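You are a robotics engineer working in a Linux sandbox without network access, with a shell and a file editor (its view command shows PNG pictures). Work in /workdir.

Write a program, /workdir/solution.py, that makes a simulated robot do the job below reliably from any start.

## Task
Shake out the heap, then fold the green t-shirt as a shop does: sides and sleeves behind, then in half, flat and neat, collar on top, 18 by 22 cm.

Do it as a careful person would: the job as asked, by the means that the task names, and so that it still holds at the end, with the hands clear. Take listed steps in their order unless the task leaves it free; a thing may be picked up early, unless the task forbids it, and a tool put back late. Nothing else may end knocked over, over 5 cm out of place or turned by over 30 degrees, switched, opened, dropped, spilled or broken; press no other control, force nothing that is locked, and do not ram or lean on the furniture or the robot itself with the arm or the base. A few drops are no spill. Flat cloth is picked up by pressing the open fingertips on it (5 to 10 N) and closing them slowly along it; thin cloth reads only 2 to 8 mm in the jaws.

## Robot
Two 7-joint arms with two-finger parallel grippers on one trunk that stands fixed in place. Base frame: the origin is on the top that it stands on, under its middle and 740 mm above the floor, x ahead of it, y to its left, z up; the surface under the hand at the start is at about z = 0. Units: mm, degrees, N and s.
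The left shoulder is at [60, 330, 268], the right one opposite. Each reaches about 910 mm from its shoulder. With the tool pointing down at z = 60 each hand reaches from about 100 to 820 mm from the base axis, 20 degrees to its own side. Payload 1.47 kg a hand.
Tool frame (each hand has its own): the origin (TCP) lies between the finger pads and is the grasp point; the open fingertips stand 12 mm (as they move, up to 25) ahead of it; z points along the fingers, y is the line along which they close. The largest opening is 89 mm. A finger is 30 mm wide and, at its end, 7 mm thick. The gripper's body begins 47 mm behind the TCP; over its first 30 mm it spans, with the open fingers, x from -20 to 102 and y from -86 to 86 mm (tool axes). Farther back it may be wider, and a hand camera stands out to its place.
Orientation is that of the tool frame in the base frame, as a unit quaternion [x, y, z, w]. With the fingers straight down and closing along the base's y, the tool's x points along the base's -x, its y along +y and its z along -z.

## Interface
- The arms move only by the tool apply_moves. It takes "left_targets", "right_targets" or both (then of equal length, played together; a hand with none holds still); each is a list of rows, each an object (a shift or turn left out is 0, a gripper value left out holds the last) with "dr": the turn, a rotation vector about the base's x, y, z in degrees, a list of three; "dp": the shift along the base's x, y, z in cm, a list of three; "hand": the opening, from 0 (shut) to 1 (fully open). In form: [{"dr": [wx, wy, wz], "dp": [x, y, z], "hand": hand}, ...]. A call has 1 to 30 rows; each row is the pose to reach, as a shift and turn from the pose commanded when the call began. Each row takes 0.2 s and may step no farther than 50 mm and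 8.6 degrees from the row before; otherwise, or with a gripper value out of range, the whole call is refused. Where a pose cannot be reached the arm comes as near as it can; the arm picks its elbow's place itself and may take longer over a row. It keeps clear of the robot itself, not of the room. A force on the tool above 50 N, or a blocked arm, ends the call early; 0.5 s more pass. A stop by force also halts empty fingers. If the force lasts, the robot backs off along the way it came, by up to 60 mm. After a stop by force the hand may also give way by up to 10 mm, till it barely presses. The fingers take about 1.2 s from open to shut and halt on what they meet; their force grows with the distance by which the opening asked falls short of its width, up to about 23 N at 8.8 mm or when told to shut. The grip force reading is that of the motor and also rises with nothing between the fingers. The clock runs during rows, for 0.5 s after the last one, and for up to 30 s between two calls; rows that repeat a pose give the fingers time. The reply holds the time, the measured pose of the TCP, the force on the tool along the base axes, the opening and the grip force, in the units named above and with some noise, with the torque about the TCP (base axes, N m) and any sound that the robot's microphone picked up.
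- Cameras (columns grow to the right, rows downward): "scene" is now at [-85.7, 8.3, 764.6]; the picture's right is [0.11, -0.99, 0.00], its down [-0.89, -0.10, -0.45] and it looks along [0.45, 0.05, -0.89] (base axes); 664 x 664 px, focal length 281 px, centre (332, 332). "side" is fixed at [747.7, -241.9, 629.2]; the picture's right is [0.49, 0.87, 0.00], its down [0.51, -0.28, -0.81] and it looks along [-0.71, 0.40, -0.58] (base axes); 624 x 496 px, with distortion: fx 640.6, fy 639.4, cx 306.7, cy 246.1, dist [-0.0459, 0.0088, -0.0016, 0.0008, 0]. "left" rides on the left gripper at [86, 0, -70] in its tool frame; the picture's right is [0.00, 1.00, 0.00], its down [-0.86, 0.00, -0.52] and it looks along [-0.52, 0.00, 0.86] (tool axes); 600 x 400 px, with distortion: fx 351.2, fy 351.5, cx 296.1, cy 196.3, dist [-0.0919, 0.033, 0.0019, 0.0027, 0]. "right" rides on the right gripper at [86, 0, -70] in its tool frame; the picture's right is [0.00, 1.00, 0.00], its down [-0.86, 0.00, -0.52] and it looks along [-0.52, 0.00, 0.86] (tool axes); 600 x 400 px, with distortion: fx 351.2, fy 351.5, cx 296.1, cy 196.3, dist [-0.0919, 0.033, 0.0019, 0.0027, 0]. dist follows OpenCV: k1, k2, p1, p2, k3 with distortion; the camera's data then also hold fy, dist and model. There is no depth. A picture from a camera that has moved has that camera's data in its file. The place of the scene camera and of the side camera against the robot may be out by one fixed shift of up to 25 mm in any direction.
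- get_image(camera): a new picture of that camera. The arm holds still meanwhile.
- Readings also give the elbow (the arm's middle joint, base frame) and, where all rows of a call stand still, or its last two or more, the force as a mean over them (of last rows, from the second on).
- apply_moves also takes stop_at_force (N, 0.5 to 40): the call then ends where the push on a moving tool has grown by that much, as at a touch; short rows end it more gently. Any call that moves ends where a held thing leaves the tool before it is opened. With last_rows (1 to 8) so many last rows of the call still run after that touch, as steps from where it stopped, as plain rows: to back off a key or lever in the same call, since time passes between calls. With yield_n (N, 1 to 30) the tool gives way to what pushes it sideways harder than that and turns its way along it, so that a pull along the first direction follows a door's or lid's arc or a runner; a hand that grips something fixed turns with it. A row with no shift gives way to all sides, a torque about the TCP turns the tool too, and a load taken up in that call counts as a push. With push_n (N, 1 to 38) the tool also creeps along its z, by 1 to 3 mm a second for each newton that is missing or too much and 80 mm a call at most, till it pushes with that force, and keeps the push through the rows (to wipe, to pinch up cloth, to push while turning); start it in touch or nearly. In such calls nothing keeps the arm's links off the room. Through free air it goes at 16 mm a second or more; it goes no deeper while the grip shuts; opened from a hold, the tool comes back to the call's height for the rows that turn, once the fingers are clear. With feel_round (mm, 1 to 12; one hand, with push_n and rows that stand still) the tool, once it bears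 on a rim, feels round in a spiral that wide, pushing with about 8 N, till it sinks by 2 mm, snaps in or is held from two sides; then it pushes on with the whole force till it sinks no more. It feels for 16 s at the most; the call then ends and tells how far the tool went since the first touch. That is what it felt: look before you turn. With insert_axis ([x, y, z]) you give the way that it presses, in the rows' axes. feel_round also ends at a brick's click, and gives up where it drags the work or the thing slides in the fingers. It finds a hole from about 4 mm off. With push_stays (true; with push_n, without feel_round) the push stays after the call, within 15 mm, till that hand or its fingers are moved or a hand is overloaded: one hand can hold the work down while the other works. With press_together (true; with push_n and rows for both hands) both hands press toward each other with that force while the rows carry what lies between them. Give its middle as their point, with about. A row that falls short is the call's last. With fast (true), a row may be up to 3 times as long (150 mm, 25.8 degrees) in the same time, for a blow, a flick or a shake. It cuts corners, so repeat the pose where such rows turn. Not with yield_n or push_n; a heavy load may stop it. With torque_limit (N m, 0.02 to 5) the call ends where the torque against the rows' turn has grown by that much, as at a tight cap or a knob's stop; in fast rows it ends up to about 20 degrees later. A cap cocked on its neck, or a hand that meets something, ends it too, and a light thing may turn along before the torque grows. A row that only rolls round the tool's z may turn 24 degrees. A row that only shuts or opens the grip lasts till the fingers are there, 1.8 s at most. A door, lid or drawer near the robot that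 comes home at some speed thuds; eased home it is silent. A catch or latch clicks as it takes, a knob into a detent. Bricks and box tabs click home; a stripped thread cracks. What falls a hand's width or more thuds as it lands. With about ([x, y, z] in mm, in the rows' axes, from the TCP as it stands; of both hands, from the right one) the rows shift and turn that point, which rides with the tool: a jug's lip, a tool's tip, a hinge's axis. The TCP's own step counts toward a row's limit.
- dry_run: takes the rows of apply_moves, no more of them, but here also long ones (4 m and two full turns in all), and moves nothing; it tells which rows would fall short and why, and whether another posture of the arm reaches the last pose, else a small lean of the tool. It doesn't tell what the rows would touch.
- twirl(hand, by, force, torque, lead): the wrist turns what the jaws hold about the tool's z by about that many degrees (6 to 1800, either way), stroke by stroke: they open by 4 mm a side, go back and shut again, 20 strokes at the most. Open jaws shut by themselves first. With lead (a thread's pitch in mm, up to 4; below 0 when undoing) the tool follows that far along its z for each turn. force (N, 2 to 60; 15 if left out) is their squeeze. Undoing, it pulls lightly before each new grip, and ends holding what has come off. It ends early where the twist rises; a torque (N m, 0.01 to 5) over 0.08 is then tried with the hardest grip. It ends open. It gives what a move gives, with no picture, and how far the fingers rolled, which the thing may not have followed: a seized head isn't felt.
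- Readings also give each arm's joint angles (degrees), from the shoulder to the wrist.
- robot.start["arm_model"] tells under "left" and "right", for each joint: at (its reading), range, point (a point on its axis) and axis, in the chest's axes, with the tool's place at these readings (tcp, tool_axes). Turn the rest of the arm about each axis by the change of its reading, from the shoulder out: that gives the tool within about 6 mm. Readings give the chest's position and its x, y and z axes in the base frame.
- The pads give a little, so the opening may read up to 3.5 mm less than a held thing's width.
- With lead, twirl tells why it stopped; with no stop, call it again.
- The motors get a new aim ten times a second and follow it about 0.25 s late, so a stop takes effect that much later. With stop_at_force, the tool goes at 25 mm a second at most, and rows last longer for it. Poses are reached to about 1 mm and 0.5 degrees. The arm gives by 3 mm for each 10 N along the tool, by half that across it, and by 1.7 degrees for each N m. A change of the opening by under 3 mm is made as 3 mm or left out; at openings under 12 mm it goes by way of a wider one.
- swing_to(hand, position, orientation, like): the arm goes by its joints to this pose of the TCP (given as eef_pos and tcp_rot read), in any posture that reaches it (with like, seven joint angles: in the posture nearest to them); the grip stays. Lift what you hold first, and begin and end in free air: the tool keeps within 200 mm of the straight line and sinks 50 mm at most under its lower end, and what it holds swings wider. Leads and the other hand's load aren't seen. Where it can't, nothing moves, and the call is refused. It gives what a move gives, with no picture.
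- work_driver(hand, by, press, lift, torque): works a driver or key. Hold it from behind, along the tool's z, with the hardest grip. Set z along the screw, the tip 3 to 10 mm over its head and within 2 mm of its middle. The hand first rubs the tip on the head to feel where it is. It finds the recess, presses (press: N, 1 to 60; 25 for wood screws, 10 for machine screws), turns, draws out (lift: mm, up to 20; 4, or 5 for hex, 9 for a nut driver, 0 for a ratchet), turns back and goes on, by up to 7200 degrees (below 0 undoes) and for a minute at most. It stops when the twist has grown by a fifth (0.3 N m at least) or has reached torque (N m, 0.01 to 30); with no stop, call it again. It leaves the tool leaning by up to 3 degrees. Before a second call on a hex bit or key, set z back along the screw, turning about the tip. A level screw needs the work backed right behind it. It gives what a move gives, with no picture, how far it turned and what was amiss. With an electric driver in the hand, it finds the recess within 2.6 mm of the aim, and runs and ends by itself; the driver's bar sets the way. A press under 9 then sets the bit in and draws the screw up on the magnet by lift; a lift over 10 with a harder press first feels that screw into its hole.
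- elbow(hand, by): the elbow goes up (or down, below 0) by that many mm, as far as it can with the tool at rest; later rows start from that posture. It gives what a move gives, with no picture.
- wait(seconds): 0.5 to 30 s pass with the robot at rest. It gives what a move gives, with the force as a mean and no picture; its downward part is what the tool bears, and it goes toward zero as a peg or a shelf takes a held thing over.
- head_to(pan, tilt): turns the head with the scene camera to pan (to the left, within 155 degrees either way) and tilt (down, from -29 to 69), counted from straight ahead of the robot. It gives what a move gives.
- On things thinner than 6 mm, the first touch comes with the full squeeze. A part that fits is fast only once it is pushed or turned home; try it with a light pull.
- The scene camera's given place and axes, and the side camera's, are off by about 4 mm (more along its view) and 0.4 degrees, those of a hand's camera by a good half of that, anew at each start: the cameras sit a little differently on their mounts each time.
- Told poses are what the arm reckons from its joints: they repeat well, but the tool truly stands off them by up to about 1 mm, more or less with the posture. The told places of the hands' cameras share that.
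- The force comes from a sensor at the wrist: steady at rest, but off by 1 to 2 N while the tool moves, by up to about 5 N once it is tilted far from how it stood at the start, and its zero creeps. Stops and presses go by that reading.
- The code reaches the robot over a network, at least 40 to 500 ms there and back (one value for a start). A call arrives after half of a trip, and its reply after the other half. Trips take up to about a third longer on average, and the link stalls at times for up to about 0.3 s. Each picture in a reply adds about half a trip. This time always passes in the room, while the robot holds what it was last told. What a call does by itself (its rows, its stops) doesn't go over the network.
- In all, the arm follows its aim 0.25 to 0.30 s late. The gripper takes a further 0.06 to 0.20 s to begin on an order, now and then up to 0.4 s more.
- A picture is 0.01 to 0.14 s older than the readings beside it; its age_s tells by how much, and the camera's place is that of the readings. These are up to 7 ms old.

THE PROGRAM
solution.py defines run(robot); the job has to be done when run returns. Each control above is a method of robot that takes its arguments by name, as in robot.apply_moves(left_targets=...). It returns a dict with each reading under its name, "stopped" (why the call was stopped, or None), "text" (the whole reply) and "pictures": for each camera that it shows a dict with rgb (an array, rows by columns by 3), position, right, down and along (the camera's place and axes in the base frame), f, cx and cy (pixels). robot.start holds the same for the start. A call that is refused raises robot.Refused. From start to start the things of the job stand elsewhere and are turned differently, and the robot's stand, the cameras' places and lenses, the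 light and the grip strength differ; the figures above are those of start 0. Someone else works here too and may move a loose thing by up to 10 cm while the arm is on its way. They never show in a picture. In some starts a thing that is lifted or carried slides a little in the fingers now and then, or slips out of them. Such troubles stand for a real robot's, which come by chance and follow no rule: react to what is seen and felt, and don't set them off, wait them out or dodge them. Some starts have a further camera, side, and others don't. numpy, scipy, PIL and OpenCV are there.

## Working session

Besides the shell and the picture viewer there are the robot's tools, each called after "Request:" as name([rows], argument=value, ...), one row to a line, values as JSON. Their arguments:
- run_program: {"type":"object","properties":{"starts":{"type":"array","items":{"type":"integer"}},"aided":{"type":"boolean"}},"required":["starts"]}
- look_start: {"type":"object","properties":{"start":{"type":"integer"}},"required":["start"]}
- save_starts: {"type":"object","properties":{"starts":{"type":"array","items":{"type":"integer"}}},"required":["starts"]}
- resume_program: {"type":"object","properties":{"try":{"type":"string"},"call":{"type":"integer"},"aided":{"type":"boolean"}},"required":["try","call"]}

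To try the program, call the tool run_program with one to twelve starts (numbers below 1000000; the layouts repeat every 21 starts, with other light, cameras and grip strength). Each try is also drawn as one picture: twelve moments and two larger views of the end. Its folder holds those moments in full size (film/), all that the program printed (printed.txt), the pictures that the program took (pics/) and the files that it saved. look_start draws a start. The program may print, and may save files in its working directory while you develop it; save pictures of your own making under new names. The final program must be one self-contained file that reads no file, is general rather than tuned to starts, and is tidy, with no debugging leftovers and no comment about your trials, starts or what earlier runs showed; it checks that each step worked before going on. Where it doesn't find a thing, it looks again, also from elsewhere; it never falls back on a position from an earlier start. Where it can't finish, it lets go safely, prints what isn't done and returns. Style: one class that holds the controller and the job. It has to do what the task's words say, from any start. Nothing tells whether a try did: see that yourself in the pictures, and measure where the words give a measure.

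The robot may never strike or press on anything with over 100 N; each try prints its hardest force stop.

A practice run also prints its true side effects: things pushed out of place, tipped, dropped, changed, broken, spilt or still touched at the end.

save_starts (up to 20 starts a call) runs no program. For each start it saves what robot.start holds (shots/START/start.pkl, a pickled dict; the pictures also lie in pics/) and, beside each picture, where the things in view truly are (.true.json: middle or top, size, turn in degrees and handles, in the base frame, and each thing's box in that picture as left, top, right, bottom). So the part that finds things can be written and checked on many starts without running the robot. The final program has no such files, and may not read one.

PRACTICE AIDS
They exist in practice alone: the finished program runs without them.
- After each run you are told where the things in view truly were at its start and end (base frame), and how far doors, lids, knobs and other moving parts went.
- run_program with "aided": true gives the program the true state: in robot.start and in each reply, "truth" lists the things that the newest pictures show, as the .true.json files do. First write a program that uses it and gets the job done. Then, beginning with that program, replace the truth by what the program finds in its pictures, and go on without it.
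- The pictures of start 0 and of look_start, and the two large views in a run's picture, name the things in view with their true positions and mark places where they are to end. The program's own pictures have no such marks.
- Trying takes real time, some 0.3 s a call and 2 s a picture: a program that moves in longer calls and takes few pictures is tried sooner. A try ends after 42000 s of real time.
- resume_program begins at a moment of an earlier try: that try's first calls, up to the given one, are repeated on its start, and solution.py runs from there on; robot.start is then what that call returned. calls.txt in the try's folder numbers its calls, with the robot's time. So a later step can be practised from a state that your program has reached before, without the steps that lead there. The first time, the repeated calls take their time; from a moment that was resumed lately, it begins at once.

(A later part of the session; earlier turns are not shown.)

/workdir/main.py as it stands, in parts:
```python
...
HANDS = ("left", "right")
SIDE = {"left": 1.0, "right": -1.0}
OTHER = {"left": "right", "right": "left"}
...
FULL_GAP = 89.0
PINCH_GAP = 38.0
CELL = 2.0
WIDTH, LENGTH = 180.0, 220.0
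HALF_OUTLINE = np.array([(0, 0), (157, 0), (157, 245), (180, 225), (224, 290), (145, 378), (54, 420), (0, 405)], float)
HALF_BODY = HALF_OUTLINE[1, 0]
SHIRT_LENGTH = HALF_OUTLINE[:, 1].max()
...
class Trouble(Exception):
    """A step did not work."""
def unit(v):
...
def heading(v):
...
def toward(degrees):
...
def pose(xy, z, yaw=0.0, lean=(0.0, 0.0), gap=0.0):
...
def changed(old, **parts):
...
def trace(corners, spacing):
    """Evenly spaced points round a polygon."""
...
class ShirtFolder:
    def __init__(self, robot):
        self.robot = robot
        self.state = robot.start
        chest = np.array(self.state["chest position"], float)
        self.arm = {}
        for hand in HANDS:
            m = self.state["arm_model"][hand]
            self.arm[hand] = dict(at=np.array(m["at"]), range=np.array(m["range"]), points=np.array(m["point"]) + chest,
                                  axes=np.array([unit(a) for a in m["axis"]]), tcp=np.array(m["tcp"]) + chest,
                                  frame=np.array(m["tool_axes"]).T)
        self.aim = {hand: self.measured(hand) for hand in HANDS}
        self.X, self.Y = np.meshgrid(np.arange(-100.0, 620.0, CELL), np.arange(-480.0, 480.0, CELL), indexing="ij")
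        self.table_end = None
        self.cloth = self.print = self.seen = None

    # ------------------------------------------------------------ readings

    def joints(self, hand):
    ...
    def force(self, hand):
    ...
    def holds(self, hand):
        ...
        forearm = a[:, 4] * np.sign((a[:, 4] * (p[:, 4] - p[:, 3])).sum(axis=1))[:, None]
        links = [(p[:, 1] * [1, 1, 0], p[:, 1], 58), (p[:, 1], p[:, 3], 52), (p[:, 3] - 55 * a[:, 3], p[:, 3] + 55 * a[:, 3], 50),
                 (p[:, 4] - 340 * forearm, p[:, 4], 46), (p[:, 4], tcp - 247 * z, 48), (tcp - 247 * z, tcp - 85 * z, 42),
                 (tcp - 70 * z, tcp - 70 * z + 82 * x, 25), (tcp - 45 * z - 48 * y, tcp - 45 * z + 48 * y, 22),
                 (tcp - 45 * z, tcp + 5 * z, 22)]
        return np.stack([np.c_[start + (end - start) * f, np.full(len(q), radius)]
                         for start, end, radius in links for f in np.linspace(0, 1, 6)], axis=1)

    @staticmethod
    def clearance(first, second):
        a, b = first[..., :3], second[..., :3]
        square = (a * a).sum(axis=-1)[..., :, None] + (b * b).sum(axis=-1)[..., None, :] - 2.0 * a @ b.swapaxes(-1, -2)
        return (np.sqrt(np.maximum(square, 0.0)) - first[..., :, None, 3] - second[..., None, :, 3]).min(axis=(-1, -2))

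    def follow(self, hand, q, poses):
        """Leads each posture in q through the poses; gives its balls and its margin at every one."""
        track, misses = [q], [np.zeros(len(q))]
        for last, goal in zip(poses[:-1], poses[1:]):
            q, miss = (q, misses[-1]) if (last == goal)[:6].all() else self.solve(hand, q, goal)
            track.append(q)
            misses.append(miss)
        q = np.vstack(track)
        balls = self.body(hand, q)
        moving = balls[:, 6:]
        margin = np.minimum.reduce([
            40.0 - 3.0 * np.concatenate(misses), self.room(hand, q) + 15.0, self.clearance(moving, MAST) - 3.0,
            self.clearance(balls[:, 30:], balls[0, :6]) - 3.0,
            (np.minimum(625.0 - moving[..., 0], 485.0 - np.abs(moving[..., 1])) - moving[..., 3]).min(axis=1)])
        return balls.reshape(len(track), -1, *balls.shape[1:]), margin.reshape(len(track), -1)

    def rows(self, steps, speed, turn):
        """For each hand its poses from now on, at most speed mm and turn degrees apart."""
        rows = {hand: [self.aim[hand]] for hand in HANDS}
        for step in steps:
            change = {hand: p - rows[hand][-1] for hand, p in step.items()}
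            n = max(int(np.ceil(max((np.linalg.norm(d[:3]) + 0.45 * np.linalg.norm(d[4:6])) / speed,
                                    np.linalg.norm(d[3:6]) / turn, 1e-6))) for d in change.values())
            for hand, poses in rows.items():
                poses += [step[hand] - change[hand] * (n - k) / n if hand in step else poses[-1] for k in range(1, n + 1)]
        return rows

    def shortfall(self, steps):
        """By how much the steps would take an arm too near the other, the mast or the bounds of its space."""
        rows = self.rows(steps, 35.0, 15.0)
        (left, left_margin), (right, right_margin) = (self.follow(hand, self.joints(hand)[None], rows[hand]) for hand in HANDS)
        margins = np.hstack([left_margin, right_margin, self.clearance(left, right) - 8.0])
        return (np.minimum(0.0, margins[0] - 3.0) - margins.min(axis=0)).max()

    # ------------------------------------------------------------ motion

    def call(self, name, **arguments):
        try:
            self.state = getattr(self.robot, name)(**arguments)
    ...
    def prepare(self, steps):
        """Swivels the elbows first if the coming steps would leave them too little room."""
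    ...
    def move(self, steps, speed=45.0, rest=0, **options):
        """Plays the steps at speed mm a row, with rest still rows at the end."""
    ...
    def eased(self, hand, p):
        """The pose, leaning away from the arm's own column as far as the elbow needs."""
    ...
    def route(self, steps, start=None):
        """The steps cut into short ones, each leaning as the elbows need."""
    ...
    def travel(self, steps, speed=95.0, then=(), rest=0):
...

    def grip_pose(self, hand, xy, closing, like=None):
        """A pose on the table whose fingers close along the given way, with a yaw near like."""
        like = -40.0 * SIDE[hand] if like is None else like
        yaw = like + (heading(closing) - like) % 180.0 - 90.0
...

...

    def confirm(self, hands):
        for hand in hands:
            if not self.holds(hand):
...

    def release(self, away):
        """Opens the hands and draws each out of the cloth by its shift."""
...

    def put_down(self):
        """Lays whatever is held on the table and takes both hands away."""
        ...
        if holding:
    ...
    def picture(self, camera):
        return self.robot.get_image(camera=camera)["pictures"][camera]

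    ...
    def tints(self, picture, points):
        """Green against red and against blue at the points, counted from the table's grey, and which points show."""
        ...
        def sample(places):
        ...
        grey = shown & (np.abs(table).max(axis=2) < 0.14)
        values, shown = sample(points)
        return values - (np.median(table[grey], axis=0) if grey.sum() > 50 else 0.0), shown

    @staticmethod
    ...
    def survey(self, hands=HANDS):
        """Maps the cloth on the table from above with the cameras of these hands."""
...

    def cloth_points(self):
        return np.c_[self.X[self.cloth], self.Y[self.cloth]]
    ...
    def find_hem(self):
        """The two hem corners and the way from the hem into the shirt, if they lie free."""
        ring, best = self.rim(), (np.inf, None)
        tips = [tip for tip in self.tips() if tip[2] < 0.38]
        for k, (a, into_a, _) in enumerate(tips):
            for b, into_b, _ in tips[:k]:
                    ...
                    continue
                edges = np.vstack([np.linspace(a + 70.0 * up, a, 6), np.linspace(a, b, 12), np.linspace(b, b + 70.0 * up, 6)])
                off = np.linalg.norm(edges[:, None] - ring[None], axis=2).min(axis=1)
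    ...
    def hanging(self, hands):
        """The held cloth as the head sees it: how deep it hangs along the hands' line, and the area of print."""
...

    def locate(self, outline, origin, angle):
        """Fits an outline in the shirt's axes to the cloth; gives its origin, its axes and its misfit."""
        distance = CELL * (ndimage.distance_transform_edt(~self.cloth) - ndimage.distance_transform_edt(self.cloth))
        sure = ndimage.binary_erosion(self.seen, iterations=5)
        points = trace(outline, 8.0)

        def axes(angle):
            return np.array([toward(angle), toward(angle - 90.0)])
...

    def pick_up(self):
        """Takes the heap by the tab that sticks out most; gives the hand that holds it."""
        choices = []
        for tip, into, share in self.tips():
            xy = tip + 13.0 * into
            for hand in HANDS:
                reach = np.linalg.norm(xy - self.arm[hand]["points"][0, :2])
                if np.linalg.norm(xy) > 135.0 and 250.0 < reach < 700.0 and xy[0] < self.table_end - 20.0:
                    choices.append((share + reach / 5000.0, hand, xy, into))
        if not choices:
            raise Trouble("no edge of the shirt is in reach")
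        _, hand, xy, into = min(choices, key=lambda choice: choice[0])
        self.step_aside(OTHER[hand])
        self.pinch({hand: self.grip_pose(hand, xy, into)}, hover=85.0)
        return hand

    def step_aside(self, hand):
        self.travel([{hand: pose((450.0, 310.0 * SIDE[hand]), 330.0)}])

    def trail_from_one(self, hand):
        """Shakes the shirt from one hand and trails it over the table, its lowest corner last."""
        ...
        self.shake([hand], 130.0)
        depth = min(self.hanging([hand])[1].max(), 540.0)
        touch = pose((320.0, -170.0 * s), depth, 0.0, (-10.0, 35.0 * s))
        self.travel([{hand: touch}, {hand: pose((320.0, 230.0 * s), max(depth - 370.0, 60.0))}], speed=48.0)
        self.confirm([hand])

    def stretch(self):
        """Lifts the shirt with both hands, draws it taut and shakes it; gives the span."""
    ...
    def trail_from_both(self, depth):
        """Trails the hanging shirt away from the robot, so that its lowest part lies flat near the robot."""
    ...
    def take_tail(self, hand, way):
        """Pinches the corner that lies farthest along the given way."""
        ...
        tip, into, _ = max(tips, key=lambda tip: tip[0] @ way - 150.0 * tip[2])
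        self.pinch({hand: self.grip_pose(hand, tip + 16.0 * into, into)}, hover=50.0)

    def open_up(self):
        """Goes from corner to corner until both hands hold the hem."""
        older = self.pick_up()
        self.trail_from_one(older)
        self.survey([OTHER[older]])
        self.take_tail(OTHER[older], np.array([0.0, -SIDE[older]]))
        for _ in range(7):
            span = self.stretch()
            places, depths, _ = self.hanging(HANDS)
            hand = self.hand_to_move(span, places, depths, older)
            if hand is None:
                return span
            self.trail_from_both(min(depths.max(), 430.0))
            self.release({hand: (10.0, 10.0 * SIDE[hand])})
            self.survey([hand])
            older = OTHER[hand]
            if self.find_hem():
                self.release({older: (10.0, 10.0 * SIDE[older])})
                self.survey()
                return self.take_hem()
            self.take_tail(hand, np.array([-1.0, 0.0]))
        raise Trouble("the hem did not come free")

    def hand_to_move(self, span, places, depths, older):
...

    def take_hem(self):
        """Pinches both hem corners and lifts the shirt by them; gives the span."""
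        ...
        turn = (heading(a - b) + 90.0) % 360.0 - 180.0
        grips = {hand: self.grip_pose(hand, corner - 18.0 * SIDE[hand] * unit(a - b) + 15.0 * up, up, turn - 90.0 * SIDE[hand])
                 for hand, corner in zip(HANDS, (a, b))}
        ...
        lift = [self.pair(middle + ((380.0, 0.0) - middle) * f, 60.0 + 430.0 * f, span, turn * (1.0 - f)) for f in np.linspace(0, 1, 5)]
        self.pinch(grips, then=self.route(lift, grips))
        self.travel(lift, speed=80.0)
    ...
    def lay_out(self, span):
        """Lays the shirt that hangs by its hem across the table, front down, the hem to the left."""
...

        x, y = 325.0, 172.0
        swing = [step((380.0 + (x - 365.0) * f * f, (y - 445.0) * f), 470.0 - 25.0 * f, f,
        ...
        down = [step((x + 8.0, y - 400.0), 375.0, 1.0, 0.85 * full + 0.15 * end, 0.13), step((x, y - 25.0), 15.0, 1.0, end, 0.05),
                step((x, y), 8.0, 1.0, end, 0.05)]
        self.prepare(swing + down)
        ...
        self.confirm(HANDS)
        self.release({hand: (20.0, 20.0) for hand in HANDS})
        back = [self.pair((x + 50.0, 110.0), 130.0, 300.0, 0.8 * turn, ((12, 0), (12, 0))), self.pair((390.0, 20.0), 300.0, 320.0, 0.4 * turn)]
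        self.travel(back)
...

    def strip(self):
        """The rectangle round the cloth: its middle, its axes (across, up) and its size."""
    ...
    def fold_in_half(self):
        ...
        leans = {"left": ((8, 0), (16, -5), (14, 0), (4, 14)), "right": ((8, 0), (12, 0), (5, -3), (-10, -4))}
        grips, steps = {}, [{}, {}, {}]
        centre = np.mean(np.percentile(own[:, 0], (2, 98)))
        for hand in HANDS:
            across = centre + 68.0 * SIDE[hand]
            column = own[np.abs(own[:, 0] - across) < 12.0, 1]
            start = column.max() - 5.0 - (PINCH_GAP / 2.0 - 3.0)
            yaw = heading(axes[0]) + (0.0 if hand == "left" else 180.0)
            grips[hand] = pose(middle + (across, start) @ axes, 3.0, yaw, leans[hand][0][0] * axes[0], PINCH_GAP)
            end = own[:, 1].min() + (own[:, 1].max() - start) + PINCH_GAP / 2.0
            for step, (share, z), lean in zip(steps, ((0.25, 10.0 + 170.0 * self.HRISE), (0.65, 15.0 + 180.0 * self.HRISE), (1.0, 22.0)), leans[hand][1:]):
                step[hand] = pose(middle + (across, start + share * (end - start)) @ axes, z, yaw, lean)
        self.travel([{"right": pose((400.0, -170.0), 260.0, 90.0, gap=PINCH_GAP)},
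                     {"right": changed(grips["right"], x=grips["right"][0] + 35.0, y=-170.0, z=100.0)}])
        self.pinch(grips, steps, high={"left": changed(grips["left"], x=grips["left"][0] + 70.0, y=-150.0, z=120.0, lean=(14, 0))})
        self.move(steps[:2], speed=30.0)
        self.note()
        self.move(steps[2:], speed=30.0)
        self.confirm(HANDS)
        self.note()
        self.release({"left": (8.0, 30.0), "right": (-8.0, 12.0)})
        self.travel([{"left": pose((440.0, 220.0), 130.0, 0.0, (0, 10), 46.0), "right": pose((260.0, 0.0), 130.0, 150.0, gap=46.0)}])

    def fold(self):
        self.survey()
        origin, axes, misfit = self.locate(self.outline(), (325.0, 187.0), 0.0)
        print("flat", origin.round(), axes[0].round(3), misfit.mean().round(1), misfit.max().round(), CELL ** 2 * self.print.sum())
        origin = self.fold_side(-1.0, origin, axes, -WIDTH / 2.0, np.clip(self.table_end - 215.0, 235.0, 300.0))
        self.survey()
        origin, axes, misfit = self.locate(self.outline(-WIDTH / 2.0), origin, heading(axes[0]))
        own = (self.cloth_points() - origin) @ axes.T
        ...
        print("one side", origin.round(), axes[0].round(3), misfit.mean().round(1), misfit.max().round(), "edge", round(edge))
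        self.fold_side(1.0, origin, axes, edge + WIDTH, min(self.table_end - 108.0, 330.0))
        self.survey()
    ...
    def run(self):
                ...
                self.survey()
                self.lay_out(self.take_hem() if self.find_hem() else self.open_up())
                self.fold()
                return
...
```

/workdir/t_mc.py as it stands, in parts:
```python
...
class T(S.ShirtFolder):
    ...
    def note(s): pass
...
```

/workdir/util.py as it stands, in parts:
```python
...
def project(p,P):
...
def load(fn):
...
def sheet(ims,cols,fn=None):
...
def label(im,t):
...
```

View /workdir/v/a.png

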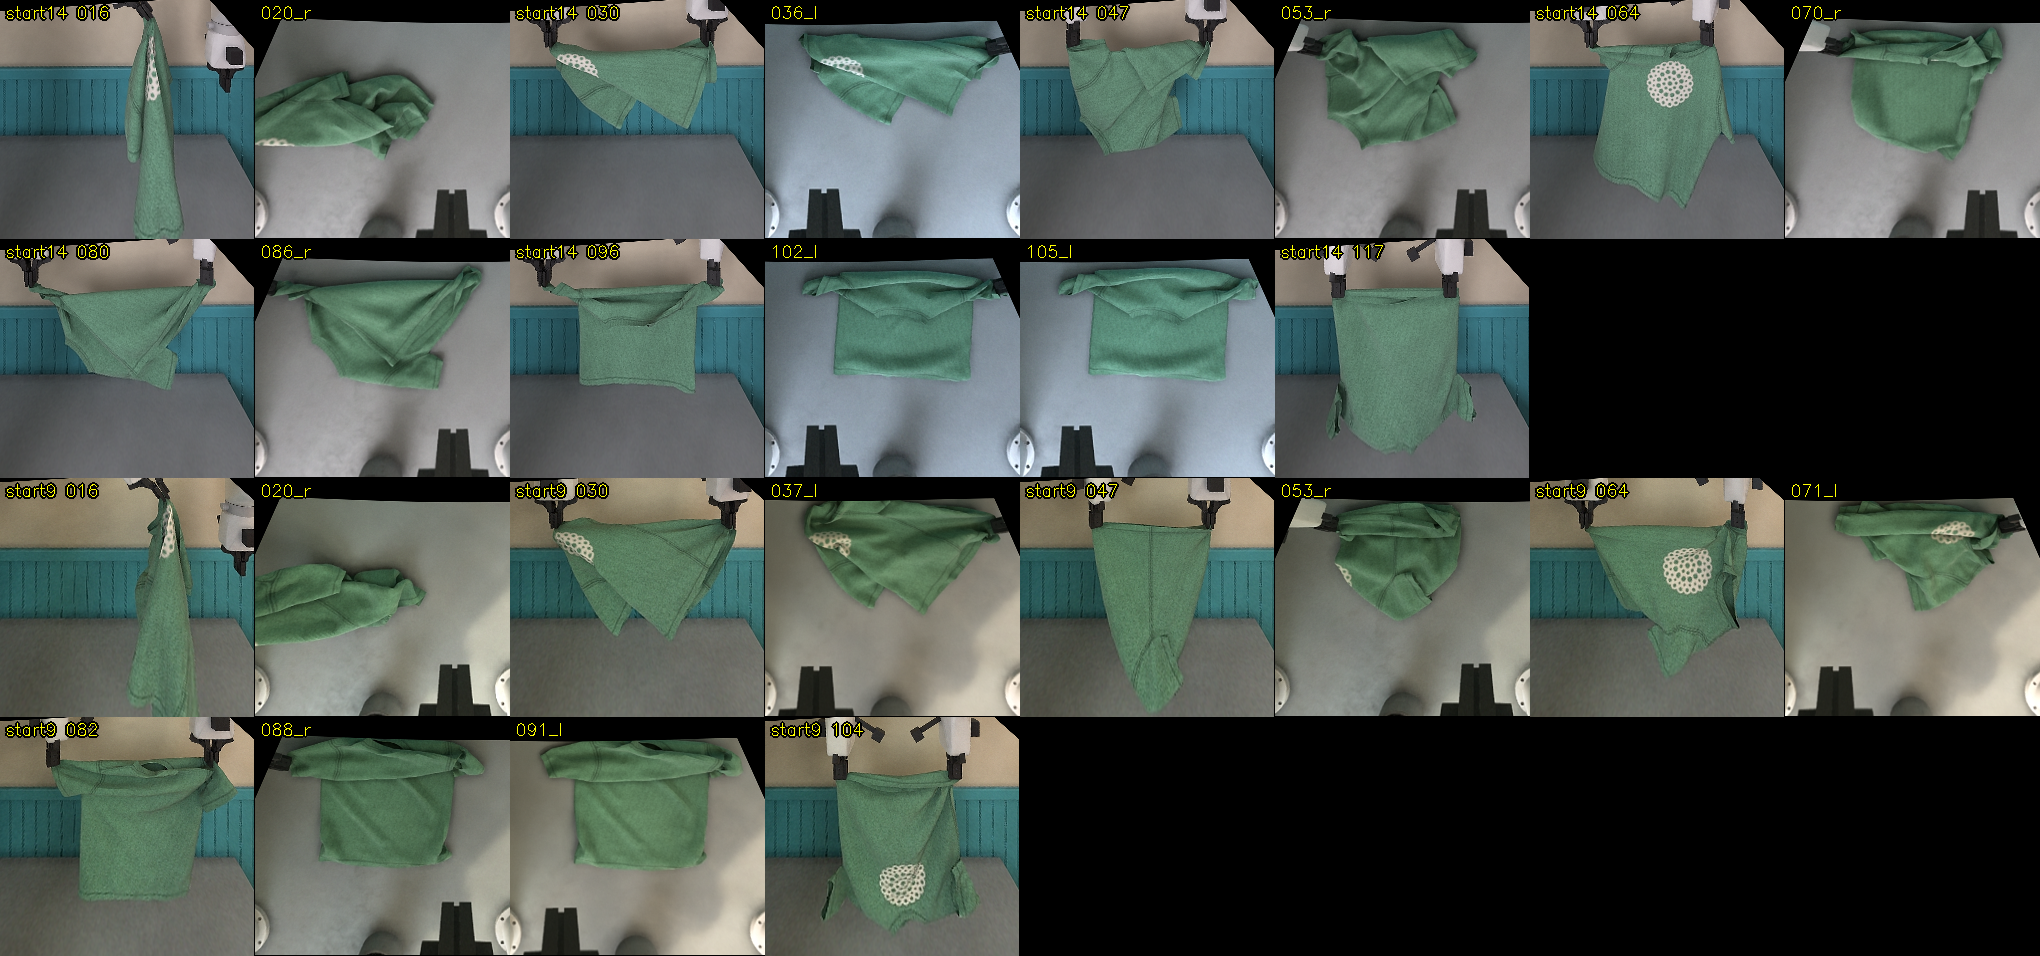

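```bash
cd /workdir && for r in 3 12 14; do echo == $r; grep -E "truth" runs/008_start$r/log.txt | tail -15 | grep -v right | cut -c1-170; done; python3 - <<'E'
import cv2,glob
from util import *
ims=[]
for r in (3,12,14):
    f=sorted(glob.glob(f'runs/008_start{r}/pics/*_side.png')+glob.glob(f'runs/008_start{r}/pics/*_scene.png'))[-7:]
    for g in f[1:]:
        p=load(g); im=p['rgb'][:,:,::-1]; c=project(p,[(310,20,40)])[0].astype(int); s=170 if 'side' in g else 100
        crop=im[max(c[1]-s,0):c[1]+s,max(c[0]-int(1.3*s),0):c[0]+int(1.3*s)]
        ims.append(label(cv2.resize(crop,(330,254),interpolation=cv2.INTER_CUBIC),g[9:17]+g[-13:-4]))
sheet(ims,6,'v/a.png')
E
```

```text
== 3
   truth left [[160, 198, 7], [465, 201, -8], [456, -103, -116], [149, -119, 1]] [338.0, -208.0, 2.0] 0.85 22.0
   truth side [[94, 197, 10], [388, 210, 2], [472, -106, -31], [57, -123, 1]] [255.0, -205.0, 2.0] 0.92 31.0
   truth side [[153, 199, 7], [388, 210, 2], [471, -106, -32], [201, -119, 10]] [258.0, -208.0, 2.0] 0.76 34.0
   truth left [[172, 200, 11], [395, 211, 2], [463, -107, -41], [195, -117, 15]] [267.0, -209.0, 2.0] 0.76 32.0
   truth side [[276, 205, 12], [480, 211, 5], [539, -107, -41], [300, -112, 15]] [372.0, -202.0, 2.0] 0.74 32.0
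   truth side [[276, 205, 12], [411, 211, 10], [405, -117, 18], [299, -112, 15]] [370.0, -204.0, 2.0] 0.53 38.0
   truth left [[275, 205, 12], [406, 217, 24], [410, -120, 17], [301, -110, 16]] [369.0, -204.0, 2.0] 0.54 32.0
   truth side [[279, 197, 11], [412, 203, 22], [412, 75, 36], [301, 79, 74]] [361.0, 41.0, 170.0] 0.3 181.0
   truth side [[279, 203, 10], [399, 213, 26], [408, 101, 8], [320, 124, 5]] [360.0, 169.0, 41.0] 0.28 54.0
   truth left [[277, 202, 9], [390, 215, 14], [413, 100, 9], [319, 123, 5]] [365.0, 195.0, 7.0] 0.29 37.0
   truth side [[277, 202, 9], [390, 215, 14], [413, 100, 9], [319, 123, 5]] [365.0, 195.0, 7.0] 0.29 37.0
== 12
   truth left [[166, 189, 4], [478, 196, 11], [513, -136, -66], [157, -116, 1]] [331.0, -223.0, 3.0] 0.91 29.0
   truth side [[138, 191, 15], [419, 197, 11], [519, -136, -1], [92, -113, 3]] [272.0, -222.0, 2.0] 0.93 30.0
   truth side [[199, 193, 8], [419, 197, 11], [519, -136, 0], [250, -116, 25]] [280.0, -224.0, 2.0] 0.75 33.0
   truth left [[207, 194, 20], [419, 197, 11], [519, -136, -1], [228, -117, 31]] [274.0, -223.0, 3.0] 0.77 33.0
   truth side [[288, 199, 20], [477, 199, 16], [558, -129, -11], [302, -114, 31]] [349.0, -220.0, 3.0] 0.73 33.0
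   truth side [[285, 200, 20], [419, 196, 21], [362, -126, 23], [293, -121, 34]] [344.0, -220.0, 3.0] 0.52 35.0
   truth left [[284, 200, 20], [418, 201, 24], [380, -135, 21], [270, -139, 32]] [344.0, -220.0, 3.0] 0.53 35.0
   truth side [[286, 189, 20], [386, 192, 25], [358, 31, 9], [274, 21, 11]] [344.0, 17.0, 127.0] 0.33 144.0
   truth side [[288, 208, 19], [383, 212, 25], [362, 72, 7], [281, 58, 8]] [342.0, 145.0, 30.0] 0.29 47.0
   truth left [[285, 203, 19], [379, 211, 25], [362, 66, 7], [282, 53, 9]] [336.0, 172.0, 12.0] 0.29 47.0
   truth side [[285, 203, 19], [379, 211, 25], [362, 66, 7], [282, 53, 9]] [336.0, 172.0, 12.0] 0.29 47.0
== 14
   truth left [[166, 174, 11], [468, 172, 10], [544, -127, 13], [131, -132, 6]] [334.0, -207.0, 2.0] 0.84 35.0
   truth side [[141, 174, 26], [410, 178, 10], [513, -112, 13], [89, -136, 10]] [288.0, -199.0, 2.0] 0.84 32.0
   truth side [[205, 183, 23], [409, 183, 8], [513, -112, 13], [287, -123, 7]] [293.0, -203.0, 2.0] 0.7 49.0
   truth left [[224, 195, 10], [411, 183, 8], [514, -112, 13], [306, -119, 13]] [308.0, -205.0, 2.0] 0.69 39.0
   truth side [[277, 205, 10], [455, 193, 24], [563, -98, 11], [359, -112, 13]] [356.0, -196.0, 2.0] 0.68 40.0
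   truth side [[277, 205, 10], [396, 187, 27], [390, -103, 27], [356, -113, 6]] [354.0, -198.0, 3.0] 0.5 41.0
   truth left [[273, 205, 10], [377, 183, 29], [383, -115, 23], [332, -116, 8]] [339.0, -199.0, 3.0] 0.5 44.0
   truth side [[277, 199, 11], [370, 182, 26], [421, 61, 41], [290, 43, 20]] [332.0, 32.0, 152.0] 0.28 168.0
   truth side [[277, 205, 13], [367, 193, 22], [417, 92, 13], [297, 60, 15]] [328.0, 145.0, 23.0] 0.27 51.0
   truth left [[275, 206, 9], [363, 202, 16], [417, 91, 13], [298, 57, 14]] [331.0, 143.0, 12.0] 0.28 52.0
   truth side [[275, 206, 9], [363, 202, 16], [417, 91, 13], [298, 57, 14]] [331.0, 143.0, 12.0] 0.28 52.0
```

View /workdir/v/a.png

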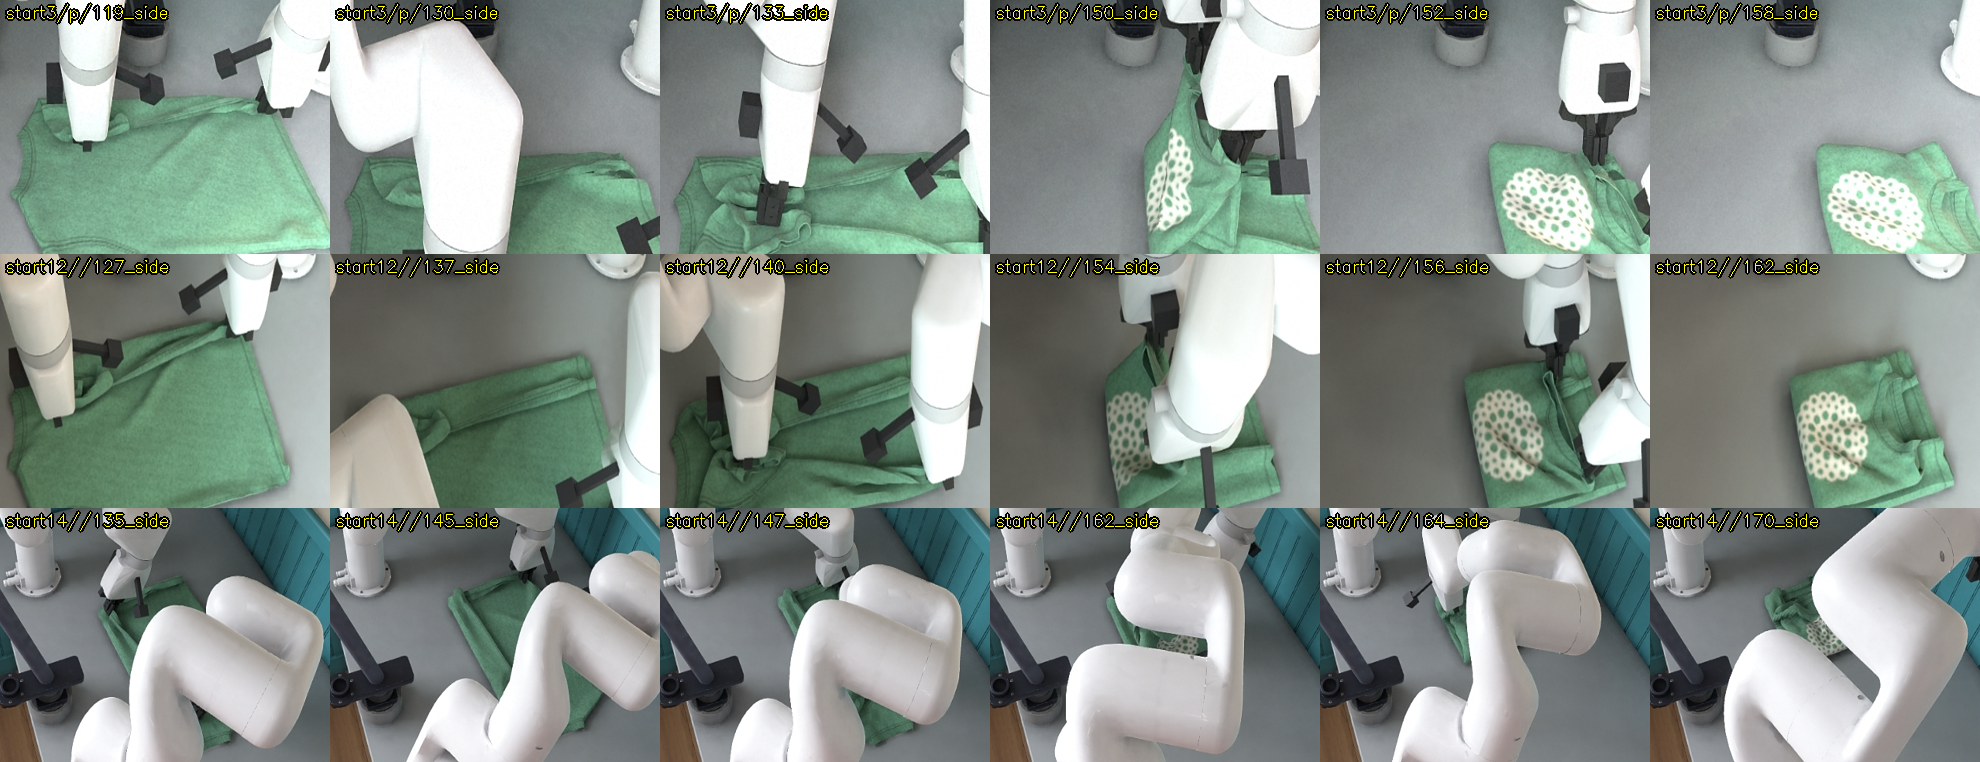

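```bash
cd /workdir && cp main.py main_008.py && python3 - <<'E'
s=open('main.py').read()
def rep(a,b,n=1):
    global s
    assert s.count(a)>=1,(a,s.count(a))
    s=s.replace(a,b) if n==0 else s.replace(a,b,n)
def between(a,b,new):
    global s
    i=s.index(a); j=s.index(b,i); s=s[:i]+new+s[j:]
rep('PINCH_GAP = 38.0\n','SPARE = 6.0\n')
rep('[(0, 0), (157, 0), (157, 245), (180, 225), (224, 290), (145, 378), (54, 420), (0, 405)]','[(0, 0), (158, 0), (160, 250), (197, 243), (243, 332), (140, 386), (55, 424), (0, 415)]')
rep('''        self.cloth = self.print = self.seen = None
''','''        self.cloth = self.print = self.seen = None
        self.cast = {}
        self.tried = []
''')
between('    def grip_pose(','    def confirm(','''    def grip_pose(self, hand, edge, inward, bite, like=None):
        """A pose on the table whose fingers take this bite of the cloth's edge, with a yaw near like."""
        like = -40.0 * SIDE[hand] if like is None else like
        yaw = like + (heading(inward) - like) % 180.0 - 90.0
        xy = edge + (bite - SPARE) / 2.0 * inward
        out, tilt = xy - self.arm[hand]["points"][0, :2], toward(yaw)
        lean = np.clip((236.0 - np.linalg.norm(out)) / (4.5 * max(abs(tilt @ unit(out)), 0.1)), 0.0, 20.0)
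        return pose(xy, 0.0, yaw, lean * tilt * np.sign(tilt @ out), bite + SPARE)

    def pinch(self, grips, inward=None, then=(), hover=40.0, high=None):
        """Presses the open fingertips on the cloth and closes them along it; with inward, looks at the edge first."""
        down = {hand: changed(p, z=p[2] + 1.0 + 0.03 * p[6] + 0.26 * np.linalg.norm(p[4:6])) for hand, p in grips.items()}
        above = {hand: changed(p, z=hover) for hand, p in grips.items()}
        high = high or {hand: changed(p, z=hover + 110.0, x=max(p[0], 0.5 * p[0] + 170.0)) for hand, p in grips.items()}
        self.travel([high, above], then=[down] + list(then))
        self.prepare([down] + list(then))
        if inward is not None:
            down = {hand: changed(p, xy=p[:2] + self.edge_error(hand, p, inward) * inward) for hand, p in down.items()}
        free = {hand: self.force(hand)[2] for hand in grips}
        self.move([{hand: changed(p, z=18.0) for hand, p in down.items()}, down], speed=22.0, rest=1)
        pressed = {hand: changed(p, z=p[2] - np.clip(0.3 * (5.0 - self.force(hand)[2] + free[hand]), -10.0, 2.5)) for hand, p in down.items()}
        self.move([{hand: changed(p, z=p[2] + 0.2 * k, gap=p[6] * (1.0 - k / 3.0)) for hand, p in pressed.items()} for k in range(4)])
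        self.confirm(grips)

''')
between('    def release(','    def put_down(','''    def release(self, away, gap=40.0):
        """Opens the hands, strokes each along its shift, which lays the held edge flat, and lifts it."""
        opened = {hand: changed(self.aim[hand], gap=gap) for hand in away}
        steps = [opened, opened]
        for share, rise in ((0.8, 0.0), (1.0, 40.0)):
            steps.append({hand: self.eased(hand, changed(p, xy=p[:2] + share * np.array(away[hand]), z=p[2] + rise)) for hand, p in opened.items()})
        self.move(steps, speed=30.0)

''')
rep('''        return self.robot.get_image(camera=camera)["pictures"][camera]''','''        return dict(self.robot.get_image(camera=camera)["pictures"][camera], name=camera)''')
rep('''        values, shown = sample(points)
        return values - (np.median(table[grey], axis=0) if grey.sum() > 50 else 0.0), shown
''','''        if grey.sum() > 800:
            self.cast.setdefault(picture["name"], np.median(table[grey], axis=0))
        values, shown = sample(points)
        return values - self.cast.get(picture["name"], 0.0), shown
''')
rep('''    def cloth_points(self):''','''    def edge_error(self, hand, grip, inward):
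        """How much farther in than expected the hovering hand sees the cloth's edge."""
        sideways = np.array([-inward[1], inward[0]])
        along, beside = np.meshgrid(np.arange(-24.0, 40.0), np.arange(-10.0, 11.0))
        places = grip[:2] + (along[..., None] + SPARE - grip[6] / 2.0) * inward + beside[..., None] * sideways
        tint, shown = self.tints(self.picture(hand), np.dstack([places, np.full_like(along, 4.0)]))
        green = ndimage.binary_opening(self.green(tint) & shown, np.ones((1, 6)))
        error = np.median(np.where(green.any(axis=1), along[0, green.argmax(axis=1)], np.inf))
        if abs(error) > 22.0:
            raise Trouble("the shirt's edge is not where it was seen")
        return error

    def cloth_points(self):''')
rep('''        tips = [tip for tip in self.tips() if tip[2] < 0.38]
''','''        holders = [self.aim[hand][:2] for hand in HANDS if self.holds(hand)]
        tips = [tip for tip in self.tips() if tip[2] < 0.38 and all(np.linalg.norm(tip[0] - xy) > 90.0 for xy in holders)]
''')
rep('np.linspace(a + 70.0 * up, a, 6), np.linspace(a, b, 12), np.linspace(b, b + 70.0 * up, 6)','np.linspace(a + 95.0 * up, a, 6), np.linspace(a, b, 12), np.linspace(b, b + 95.0 * up, 6)')
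rep('''    def locate(self, outline, origin, angle):
        """Fits an outline in the shirt's axes''','''    def locate(self, points, origin, angle):
        """Fits outline points in the shirt's axes''')
rep('''        points = trace(outline, 8.0)

''','''
''')
between('    def pick_up(','    def step_aside(','''    def pick_up(self):
        """Takes the heap by a tab that sticks out toward the cameras; gives the hand that holds it."""
        choices = []
        for tip, into, share in self.tips():
            doubt = 0.3 * max(into[0], 0.0) + sum(np.linalg.norm(tip - place) < 45.0 for place in self.tried)
            xy = tip + (6.0 + 20.0 * max(into[0], 0.0)) * into
            for hand in HANDS:
                reach = np.linalg.norm(xy - self.arm[hand]["points"][0, :2])
                if np.linalg.norm(xy) > 135.0 and 250.0 < reach < 700.0 and xy[0] < self.table_end - 20.0:
                    choices.append((share + doubt + reach / 5000.0, hand, tip, xy, into))
        if not choices:
            raise Trouble("no edge of the shirt is in reach")
        _, hand, tip, xy, into = min(choices, key=lambda choice: choice[0])
        self.tried.append(tip)
        self.step_aside(OTHER[hand])
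        self.pinch({hand: self.grip_pose(hand, xy, into, 32.0)}, hover=85.0)
        self.tried.clear()
        return hand

''')
rep('''        depth = min(self.hanging([hand])[1].max(), 540.0)
        touch = pose((320.0, -170.0 * s), depth, 0.0, (-10.0, 35.0 * s))
        self.travel([{hand: touch}, {hand: pose((320.0, 230.0 * s), max(depth - 370.0, 60.0))}], speed=48.0)
''','''        touch = pose((320.0, -170.0 * s), 480.0, 0.0, (-10.0, 35.0 * s))
        self.travel([{hand: touch}, {hand: pose((320.0, 230.0 * s), 80.0)}], speed=48.0)
''')
rep('''self.grip_pose(hand, tip + 16.0 * into, into)''','''self.grip_pose(hand, tip + 3.0 * into, into, 32.0)''')
between('    def open_up(','    def take_hem(','''    def open_up(self):
        """Goes hand over hand from corner to corner until the hem lies free."""
        older, kept = self.pick_up(), False
        self.trail_from_one(older)
        self.survey([OTHER[older]])
        self.take_tail(OTHER[older], np.array([0.0, -SIDE[older]]))
        for _ in range(12):
            span = self.stretch()
            places, depths, _ = self.hanging(HANDS)
            kept = not kept and span > 400.0 and SIDE[older] * places[np.argmax(depths)] < 0.0
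            hand = OTHER[older] if kept else older
            self.trail_from_both(min(depths.max(), 430.0))
            self.release({hand: (10.0, 10.0 * SIDE[hand])})
            self.survey([hand])
            older = OTHER[hand]
            if self.find_hem():
                self.release({older: (10.0, 10.0 * SIDE[older])})
                self.survey()
                return
            self.take_tail(hand, np.array([-1.0, 0.0]))
        raise Trouble("the hem did not come free")

''')
rep('''self.grip_pose(hand, corner - 18.0 * SIDE[hand] * unit(a - b) + 15.0 * up, up, turn - 90.0 * SIDE[hand])''','''self.grip_pose(hand, corner - 18.0 * SIDE[hand] * unit(a - b), up, self.HEMBITE, turn - 90.0 * SIDE[hand])''')
rep('self.pinch(grips, then=self.route(lift, grips))','self.pinch(grips, up, self.route(lift, grips))')
rep('''        x, y = 325.0, 172.0''','''        x, y = 325.0, 180.0''')
rep('''step((x, y), 8.0, 1.0, end, 0.05)]''','''step((x, y), 7.0, 1.0, end, 0.05)]''')
rep('''        self.release({hand: (20.0, 20.0) for hand in HANDS})
''','''        self.release({hand: (10.0, 45.0) for hand in HANDS}, 22.0)
''')
between('    @staticmethod\n    def outline(','    def strip(','''    @staticmethod
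    def outline(near=-np.inf):
        """Points on the shirt's outline beyond a line along it."""
        points = trace(np.vstack([HALF_OUTLINE, HALF_OUTLINE[-2:0:-1] * (-1.0, 1.0)]), 8.0)
        return points[points[:, 0] > near]

    def fold_side(self, side, origin, axes, line, middle_x):
        """Draws the shirt by one side until its middle lies at middle_x, then folds that side in at the line."""
        own = (self.cloth_points() - origin) @ axes.T
        hem = np.median([own[np.abs(own[:, 0] - side * across) < 3.0, 1].min() for across in (110.0, 125.0, 140.0)])
        upper = own[own[:, 1] > 0.55 * SHIRT_LENGTH]
        spots = {}
        for hand, up in zip(HANDS, (hem + 17.0, upper[side * upper[:, 0] > (side * upper[:, 0]).max() - 6.0, 1].mean())):
            spots[hand] = np.array([side * np.median([(side * own[np.abs(own[:, 1] - up - d) < 2.0, 0]).max() for d in (-8.0, 0.0, 8.0)]), up])
        inward = -side * axes[0]
        grips = {hand: self.grip_pose(hand, origin + spot @ axes, inward, self.BITE, -90.0 * SIDE[hand]) for hand, spot in spots.items()}
        pull = max(side * (middle_x - (origin + 200.0 * axes[1])[0]), 0.0) + grips["left"][6] / 2.0
        leans = {(-1.0, "left"): ((16, -18), (24, -8), (30, 0), (self.LEAN, 0)), (-1.0, "right"): ((38, -12), (38, 5), (32, 10), (self.LEAN, 0)),
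                 (1.0, "left"): ((0, 0), (0, 0), (-8, -4), (-0.6 * self.LEAN, -8)), (1.0, "right"): ((0, 0), (0, 0), (-8, 4), (-0.6 * self.LEAN, 8))}
        steps = [{}, {}, {}, {}]
        for hand, spot in spots.items():
            flap = side * (spot[0] - line) - self.BITE
            way = ((flap, 10.0), (0.45 * flap, 8.0 + 0.85 * self.RISE * flap), (-0.4 * flap, 12.0 + self.RISE * flap),
                   (-flap - (8.0 if side < 0.0 else 16.0), self.ZREL[hand]))
            for step, (out, z), lean in zip(steps, way, leans[side, hand]):
                step[hand] = pose(origin + (line + side * (pull + out), spot[1]) @ axes, z, grips[hand][3], lean)
        self.pinch(grips, inward, steps)
        self.move(steps[:1], speed=25.0)
        self.note()
        self.move(steps[1:], speed=25.0)
        self.confirm(HANDS)
        self.note()
        self.release({hand: self.SWEEP * inward for hand in HANDS}, self.OPEN)
        self.note()
        return origin + side * pull * axes[0]

''')
between('        grips, steps = {}, [{}, {}, {}]','    def fold(self)','''        grips, steps = {}, [{}, {}, {}]
        centre = np.mean(np.percentile(own[:, 0], (2, 98)))
        hem = np.median([own[np.abs(own[:, 0] - across) < 3.0, 1].min() for across in centre + np.arange(-70.0, 71.0, 20.0)])
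        for hand in HANDS:
            across = centre + 67.0 * SIDE[hand]
            shoulder = np.median([own[np.abs(own[:, 0] - across - d) < 2.0, 1].max() for d in (-8.0, 0.0, 8.0)])
            yaw = heading(axes[0]) + (0.0 if hand == "left" else 180.0)
            grips[hand] = changed(self.grip_pose(hand, middle + (across, shoulder) @ axes, -axes[1], self.HBITE, yaw), z=1.0, lean=leans[hand][0][0] * axes[0])
            start = shoulder - self.HBITE
            end = hem + own[:, 1].max() - start - 6.0
            for step, (share, z), lean in zip(steps, ((0.25, 10.0 + 170.0 * self.HRISE), (0.65, 15.0 + 180.0 * self.HRISE), (1.0, self.HZ)), leans[hand][1:]):
                step[hand] = pose(middle + (across, start + share * (end - start)) @ axes, z, yaw, lean)
        self.travel([{"right": pose((400.0, -170.0), 260.0, 90.0, gap=grips["right"][6])},
                     {"right": changed(grips["right"], x=grips["right"][0] + 35.0, y=-170.0, z=100.0)}])
        self.pinch(grips, -axes[1], steps, high={"left": changed(grips["left"], x=grips["left"][0] + 70.0, y=-150.0, z=120.0, lean=(14, 0))})
        self.move(steps[:2], speed=30.0)
        self.note()
        self.move(steps[2:], speed=30.0)
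        self.confirm(HANDS)
        self.note()
        self.release({hand: -self.HSWEEP * axes[1] for hand in HANDS}, self.OPEN)
        self.note()
        self.travel([{"left": pose((440.0, 220.0), 130.0, 0.0, (0, 10), 46.0), "right": pose((260.0, 0.0), 130.0, 150.0, gap=46.0)}])

''')
rep('(325.0, 187.0), 0.0)','(325.0, 195.0), 0.0)')
rep('np.clip(self.table_end - 215.0, 235.0, 300.0))','np.clip(self.table_end - 258.0, 225.0, 260.0))')
rep('self.locate(self.outline(-WIDTH / 2.0), origin','self.locate(self.outline(-WIDTH / 2.0 + 20.0), origin')
rep('edge + WIDTH, min','edge + WIDTH - 2.0, min')
rep('''                self.lay_out(self.take_hem() if self.find_hem() else self.open_up())
''','''                if not self.find_hem():
                    self.open_up()
                self.lay_out(self.take_hem())
''')
open('main.py','w').write(s)
E
grep -n "PINCH_GAP" main.py; for r in 3 12 14 9 0; do grep -E "^call" runs/008_start$r/log.txt | grep -E "real (1[5-9][0-9]|[23][0-9][0-9])" | cut -c1-200 | tail -4; done
```

```text
call           apply real 156 t 157.1   l [238, 88, 3, 49, 0, 0] F[0.7, -0.7, 3.1] w2.7 el[30, 276, 559] r [419, -219, 31, 0, 20, -12] F[-0.1, 0.1, 0.2] w2.7 el[180, -318, 540]
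call           apply real 316 t 235.6   l [172, 184, 6, -88, 0, -15] F[0.0, -0.4, 3.3] w4.6 el[-19, 343, 555] r [132, -119, 5, 92, 0, 3] F[0.4, 0.7, 3.6] w4.2 el[-21, -358, 553]
call           apply real 241 t 261.7   l [375, 195, 3, -89, 0, 0] F[-0.1, -0.7, 2.7] w4.6 el[117, 309, 559] r [432, -88, 3, 91, 0, 0] F[0.6, -0.5, 3.0] w4.2 el[176, -266, 535]
call           apply real 277 t 297.9   l [415, -195, 7, 1, 8, 0] F[0.0, 0.5, 1.5] w3.0 el[275, 171, 398] r [278, -179, 7, 181, 8, 0] F[0.2, -0.1, 1.8] w3.0 el[61, -312, 565]
call           apply real 157 t 199.8   l [230, 140, 3, -88, 0, 0] F[-0.8, -0.4, 3.4] w3.2 el[12, 312, 561] r [239, -128, 3, 92, 0, 0] F[0.5, 0.3, 2.8] w4.3 el[27, -306, 563]
call           apply real 231 t 239.5   l [185, 171, 5, -89, 0, -9] F[-1.1, -0.1, 2.9] w4.0 el[-35, 333, 550] r [140, -151, 7, 92, -1, 10] F[0.6, -0.1, 3.2] w4.0 el[-29, -359, 551]
call           apply real 233 t 262.3   l [404, 175, 3, -90, 0, 0] F[-1.7, -0.1, 3.3] w4.3 el[147, 311, 552] r [475, -116, 3, 90, 0, 0] F[-0.4, -0.2, 2.4] w3.6 el[197, -275, 527]
call           apply real 375 t 294.9   l [406, -208, 7, 0, 8, 0] F[-1.9, -0.4, 2.6] w3.6 el[265, 158, 399] r [270, -199, 7, 180, 8, 0] F[-0.2, 0.1, 0.9] w3.2 el[46, -317, 565]
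call           apply real 159 t 181.7   l [450, 232, 30, 0, 20, 12] F[-0.5, 0.4, 0.0] w3.1 el[202, 322, 530] r [222, -117, 4, 127, 0, 0] F[0.8, 0.6, 3.5] w3.8 el[21, -310, 562]
call           apply real 291 t 262.4   l [181, 165, 5, -86, 0, -8] F[0.1, -0.4, 2.9] w3.1 el[-30, 338, 552] r [134, -142, 5, 94, -1, 8] F[-0.5, 0.5, 3.7] w4.5 el[-28, -357, 551]
call           apply real 211 t 285.2   l [406, 179, 5, -86, 0, 0] F[-0.5, 0.3, 5.3] w5.9 el[144, 306, 553] r [480, -72, 3, 94, 0, 0] F[0.1, 0.1, 3.2] w3.8 el[207, -257, 517]
call           apply real 168 t 313.2   l [401, -174, 7, 2, 8, 0] F[-0.7, 0.5, 0.9] w3.5 el[251, 171, 432] r [264, -169, 7, 182, 8, 0] F[0.4, 0.0, 1.4] w2.8 el[54, -311, 565]
call           apply real 161 t 153.3   l [263, -18, 3, -122, 0, 0] F[0.7, 0.1, 2.5] w3.2 el[133, 252, 546] r [450, -195, 30, 0, 20, -12] F[-0.2, -0.2, 0.0] w3.8 el[208, -331, 526]
call           apply real 211 t 232.2   l [184, 169, 5, -93, -1, -10] F[-0.5, 0.2, 4.3] w3.5 el[-25, 337, 553] r [121, -89, 5, 87, 0, 0] F[1.1, -0.1, 6.1] w3.5 el[-16, -343, 556]
call           apply real 313 t 257.7   l [430, 179, 4, -93, 0, 0] F[-0.5, 0.6, 4.6] w4.5 el[159, 302, 547] r [481, -122, 3, 87, 0, 0] F[0.4, 0.0, 3.2] w4.5 el[197, -273, 526]
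call           apply real 330 t 293.7   l [390, -179, 7, 0, 8, 0] F[-1.0, 0.8, 1.7] w4.5 el[252, 172, 431] r [255, -187, 6, 180, 8, 0] F[0.5, 0.1, 0.8] w2.6 el[36, -316, 564]
call           apply real 151 t 77.6   l [257, -84, 3, -72, 0, 0] F[0.7, 0.5, 3.4] w2.8 el[183, 232, 521] r [449, -193, 31, 0, 20, -12] F[0.1, -0.1, 0.0] w2.8 el[207, -324, 527]
call           apply real 179 t 120.2   l [183, 206, 9, -85, 1, -18] F[1.0, -0.8, 3.9] w3.1 el[-33, 330, 551] r [161, -51, 4, 95, 0, -1] F[0.8, 0.1, 4.3] w4.9 el[13, -292, 560]
call           apply real 224 t 144.3   l [406, 205, 3, -89, 0, 0] F[-0.3, 0.0, 2.6] w4.9 el[138, 312, 555] r [467, -93, 4, 92, 0, 0] F[-0.6, -1.1, 4.9] w3.8 el[210, -294, 523]
call           apply real 240 t 180.3   l [366, -156, 7, -2, 8, 0] F[0.0, 0.4, 2.2] w5.2 el[274, 211, 437] r [232, -108, 7, 178, 8, 0] F[-0.1, -0.3, 1.0] w3.5 el[59, -302, 564]
```

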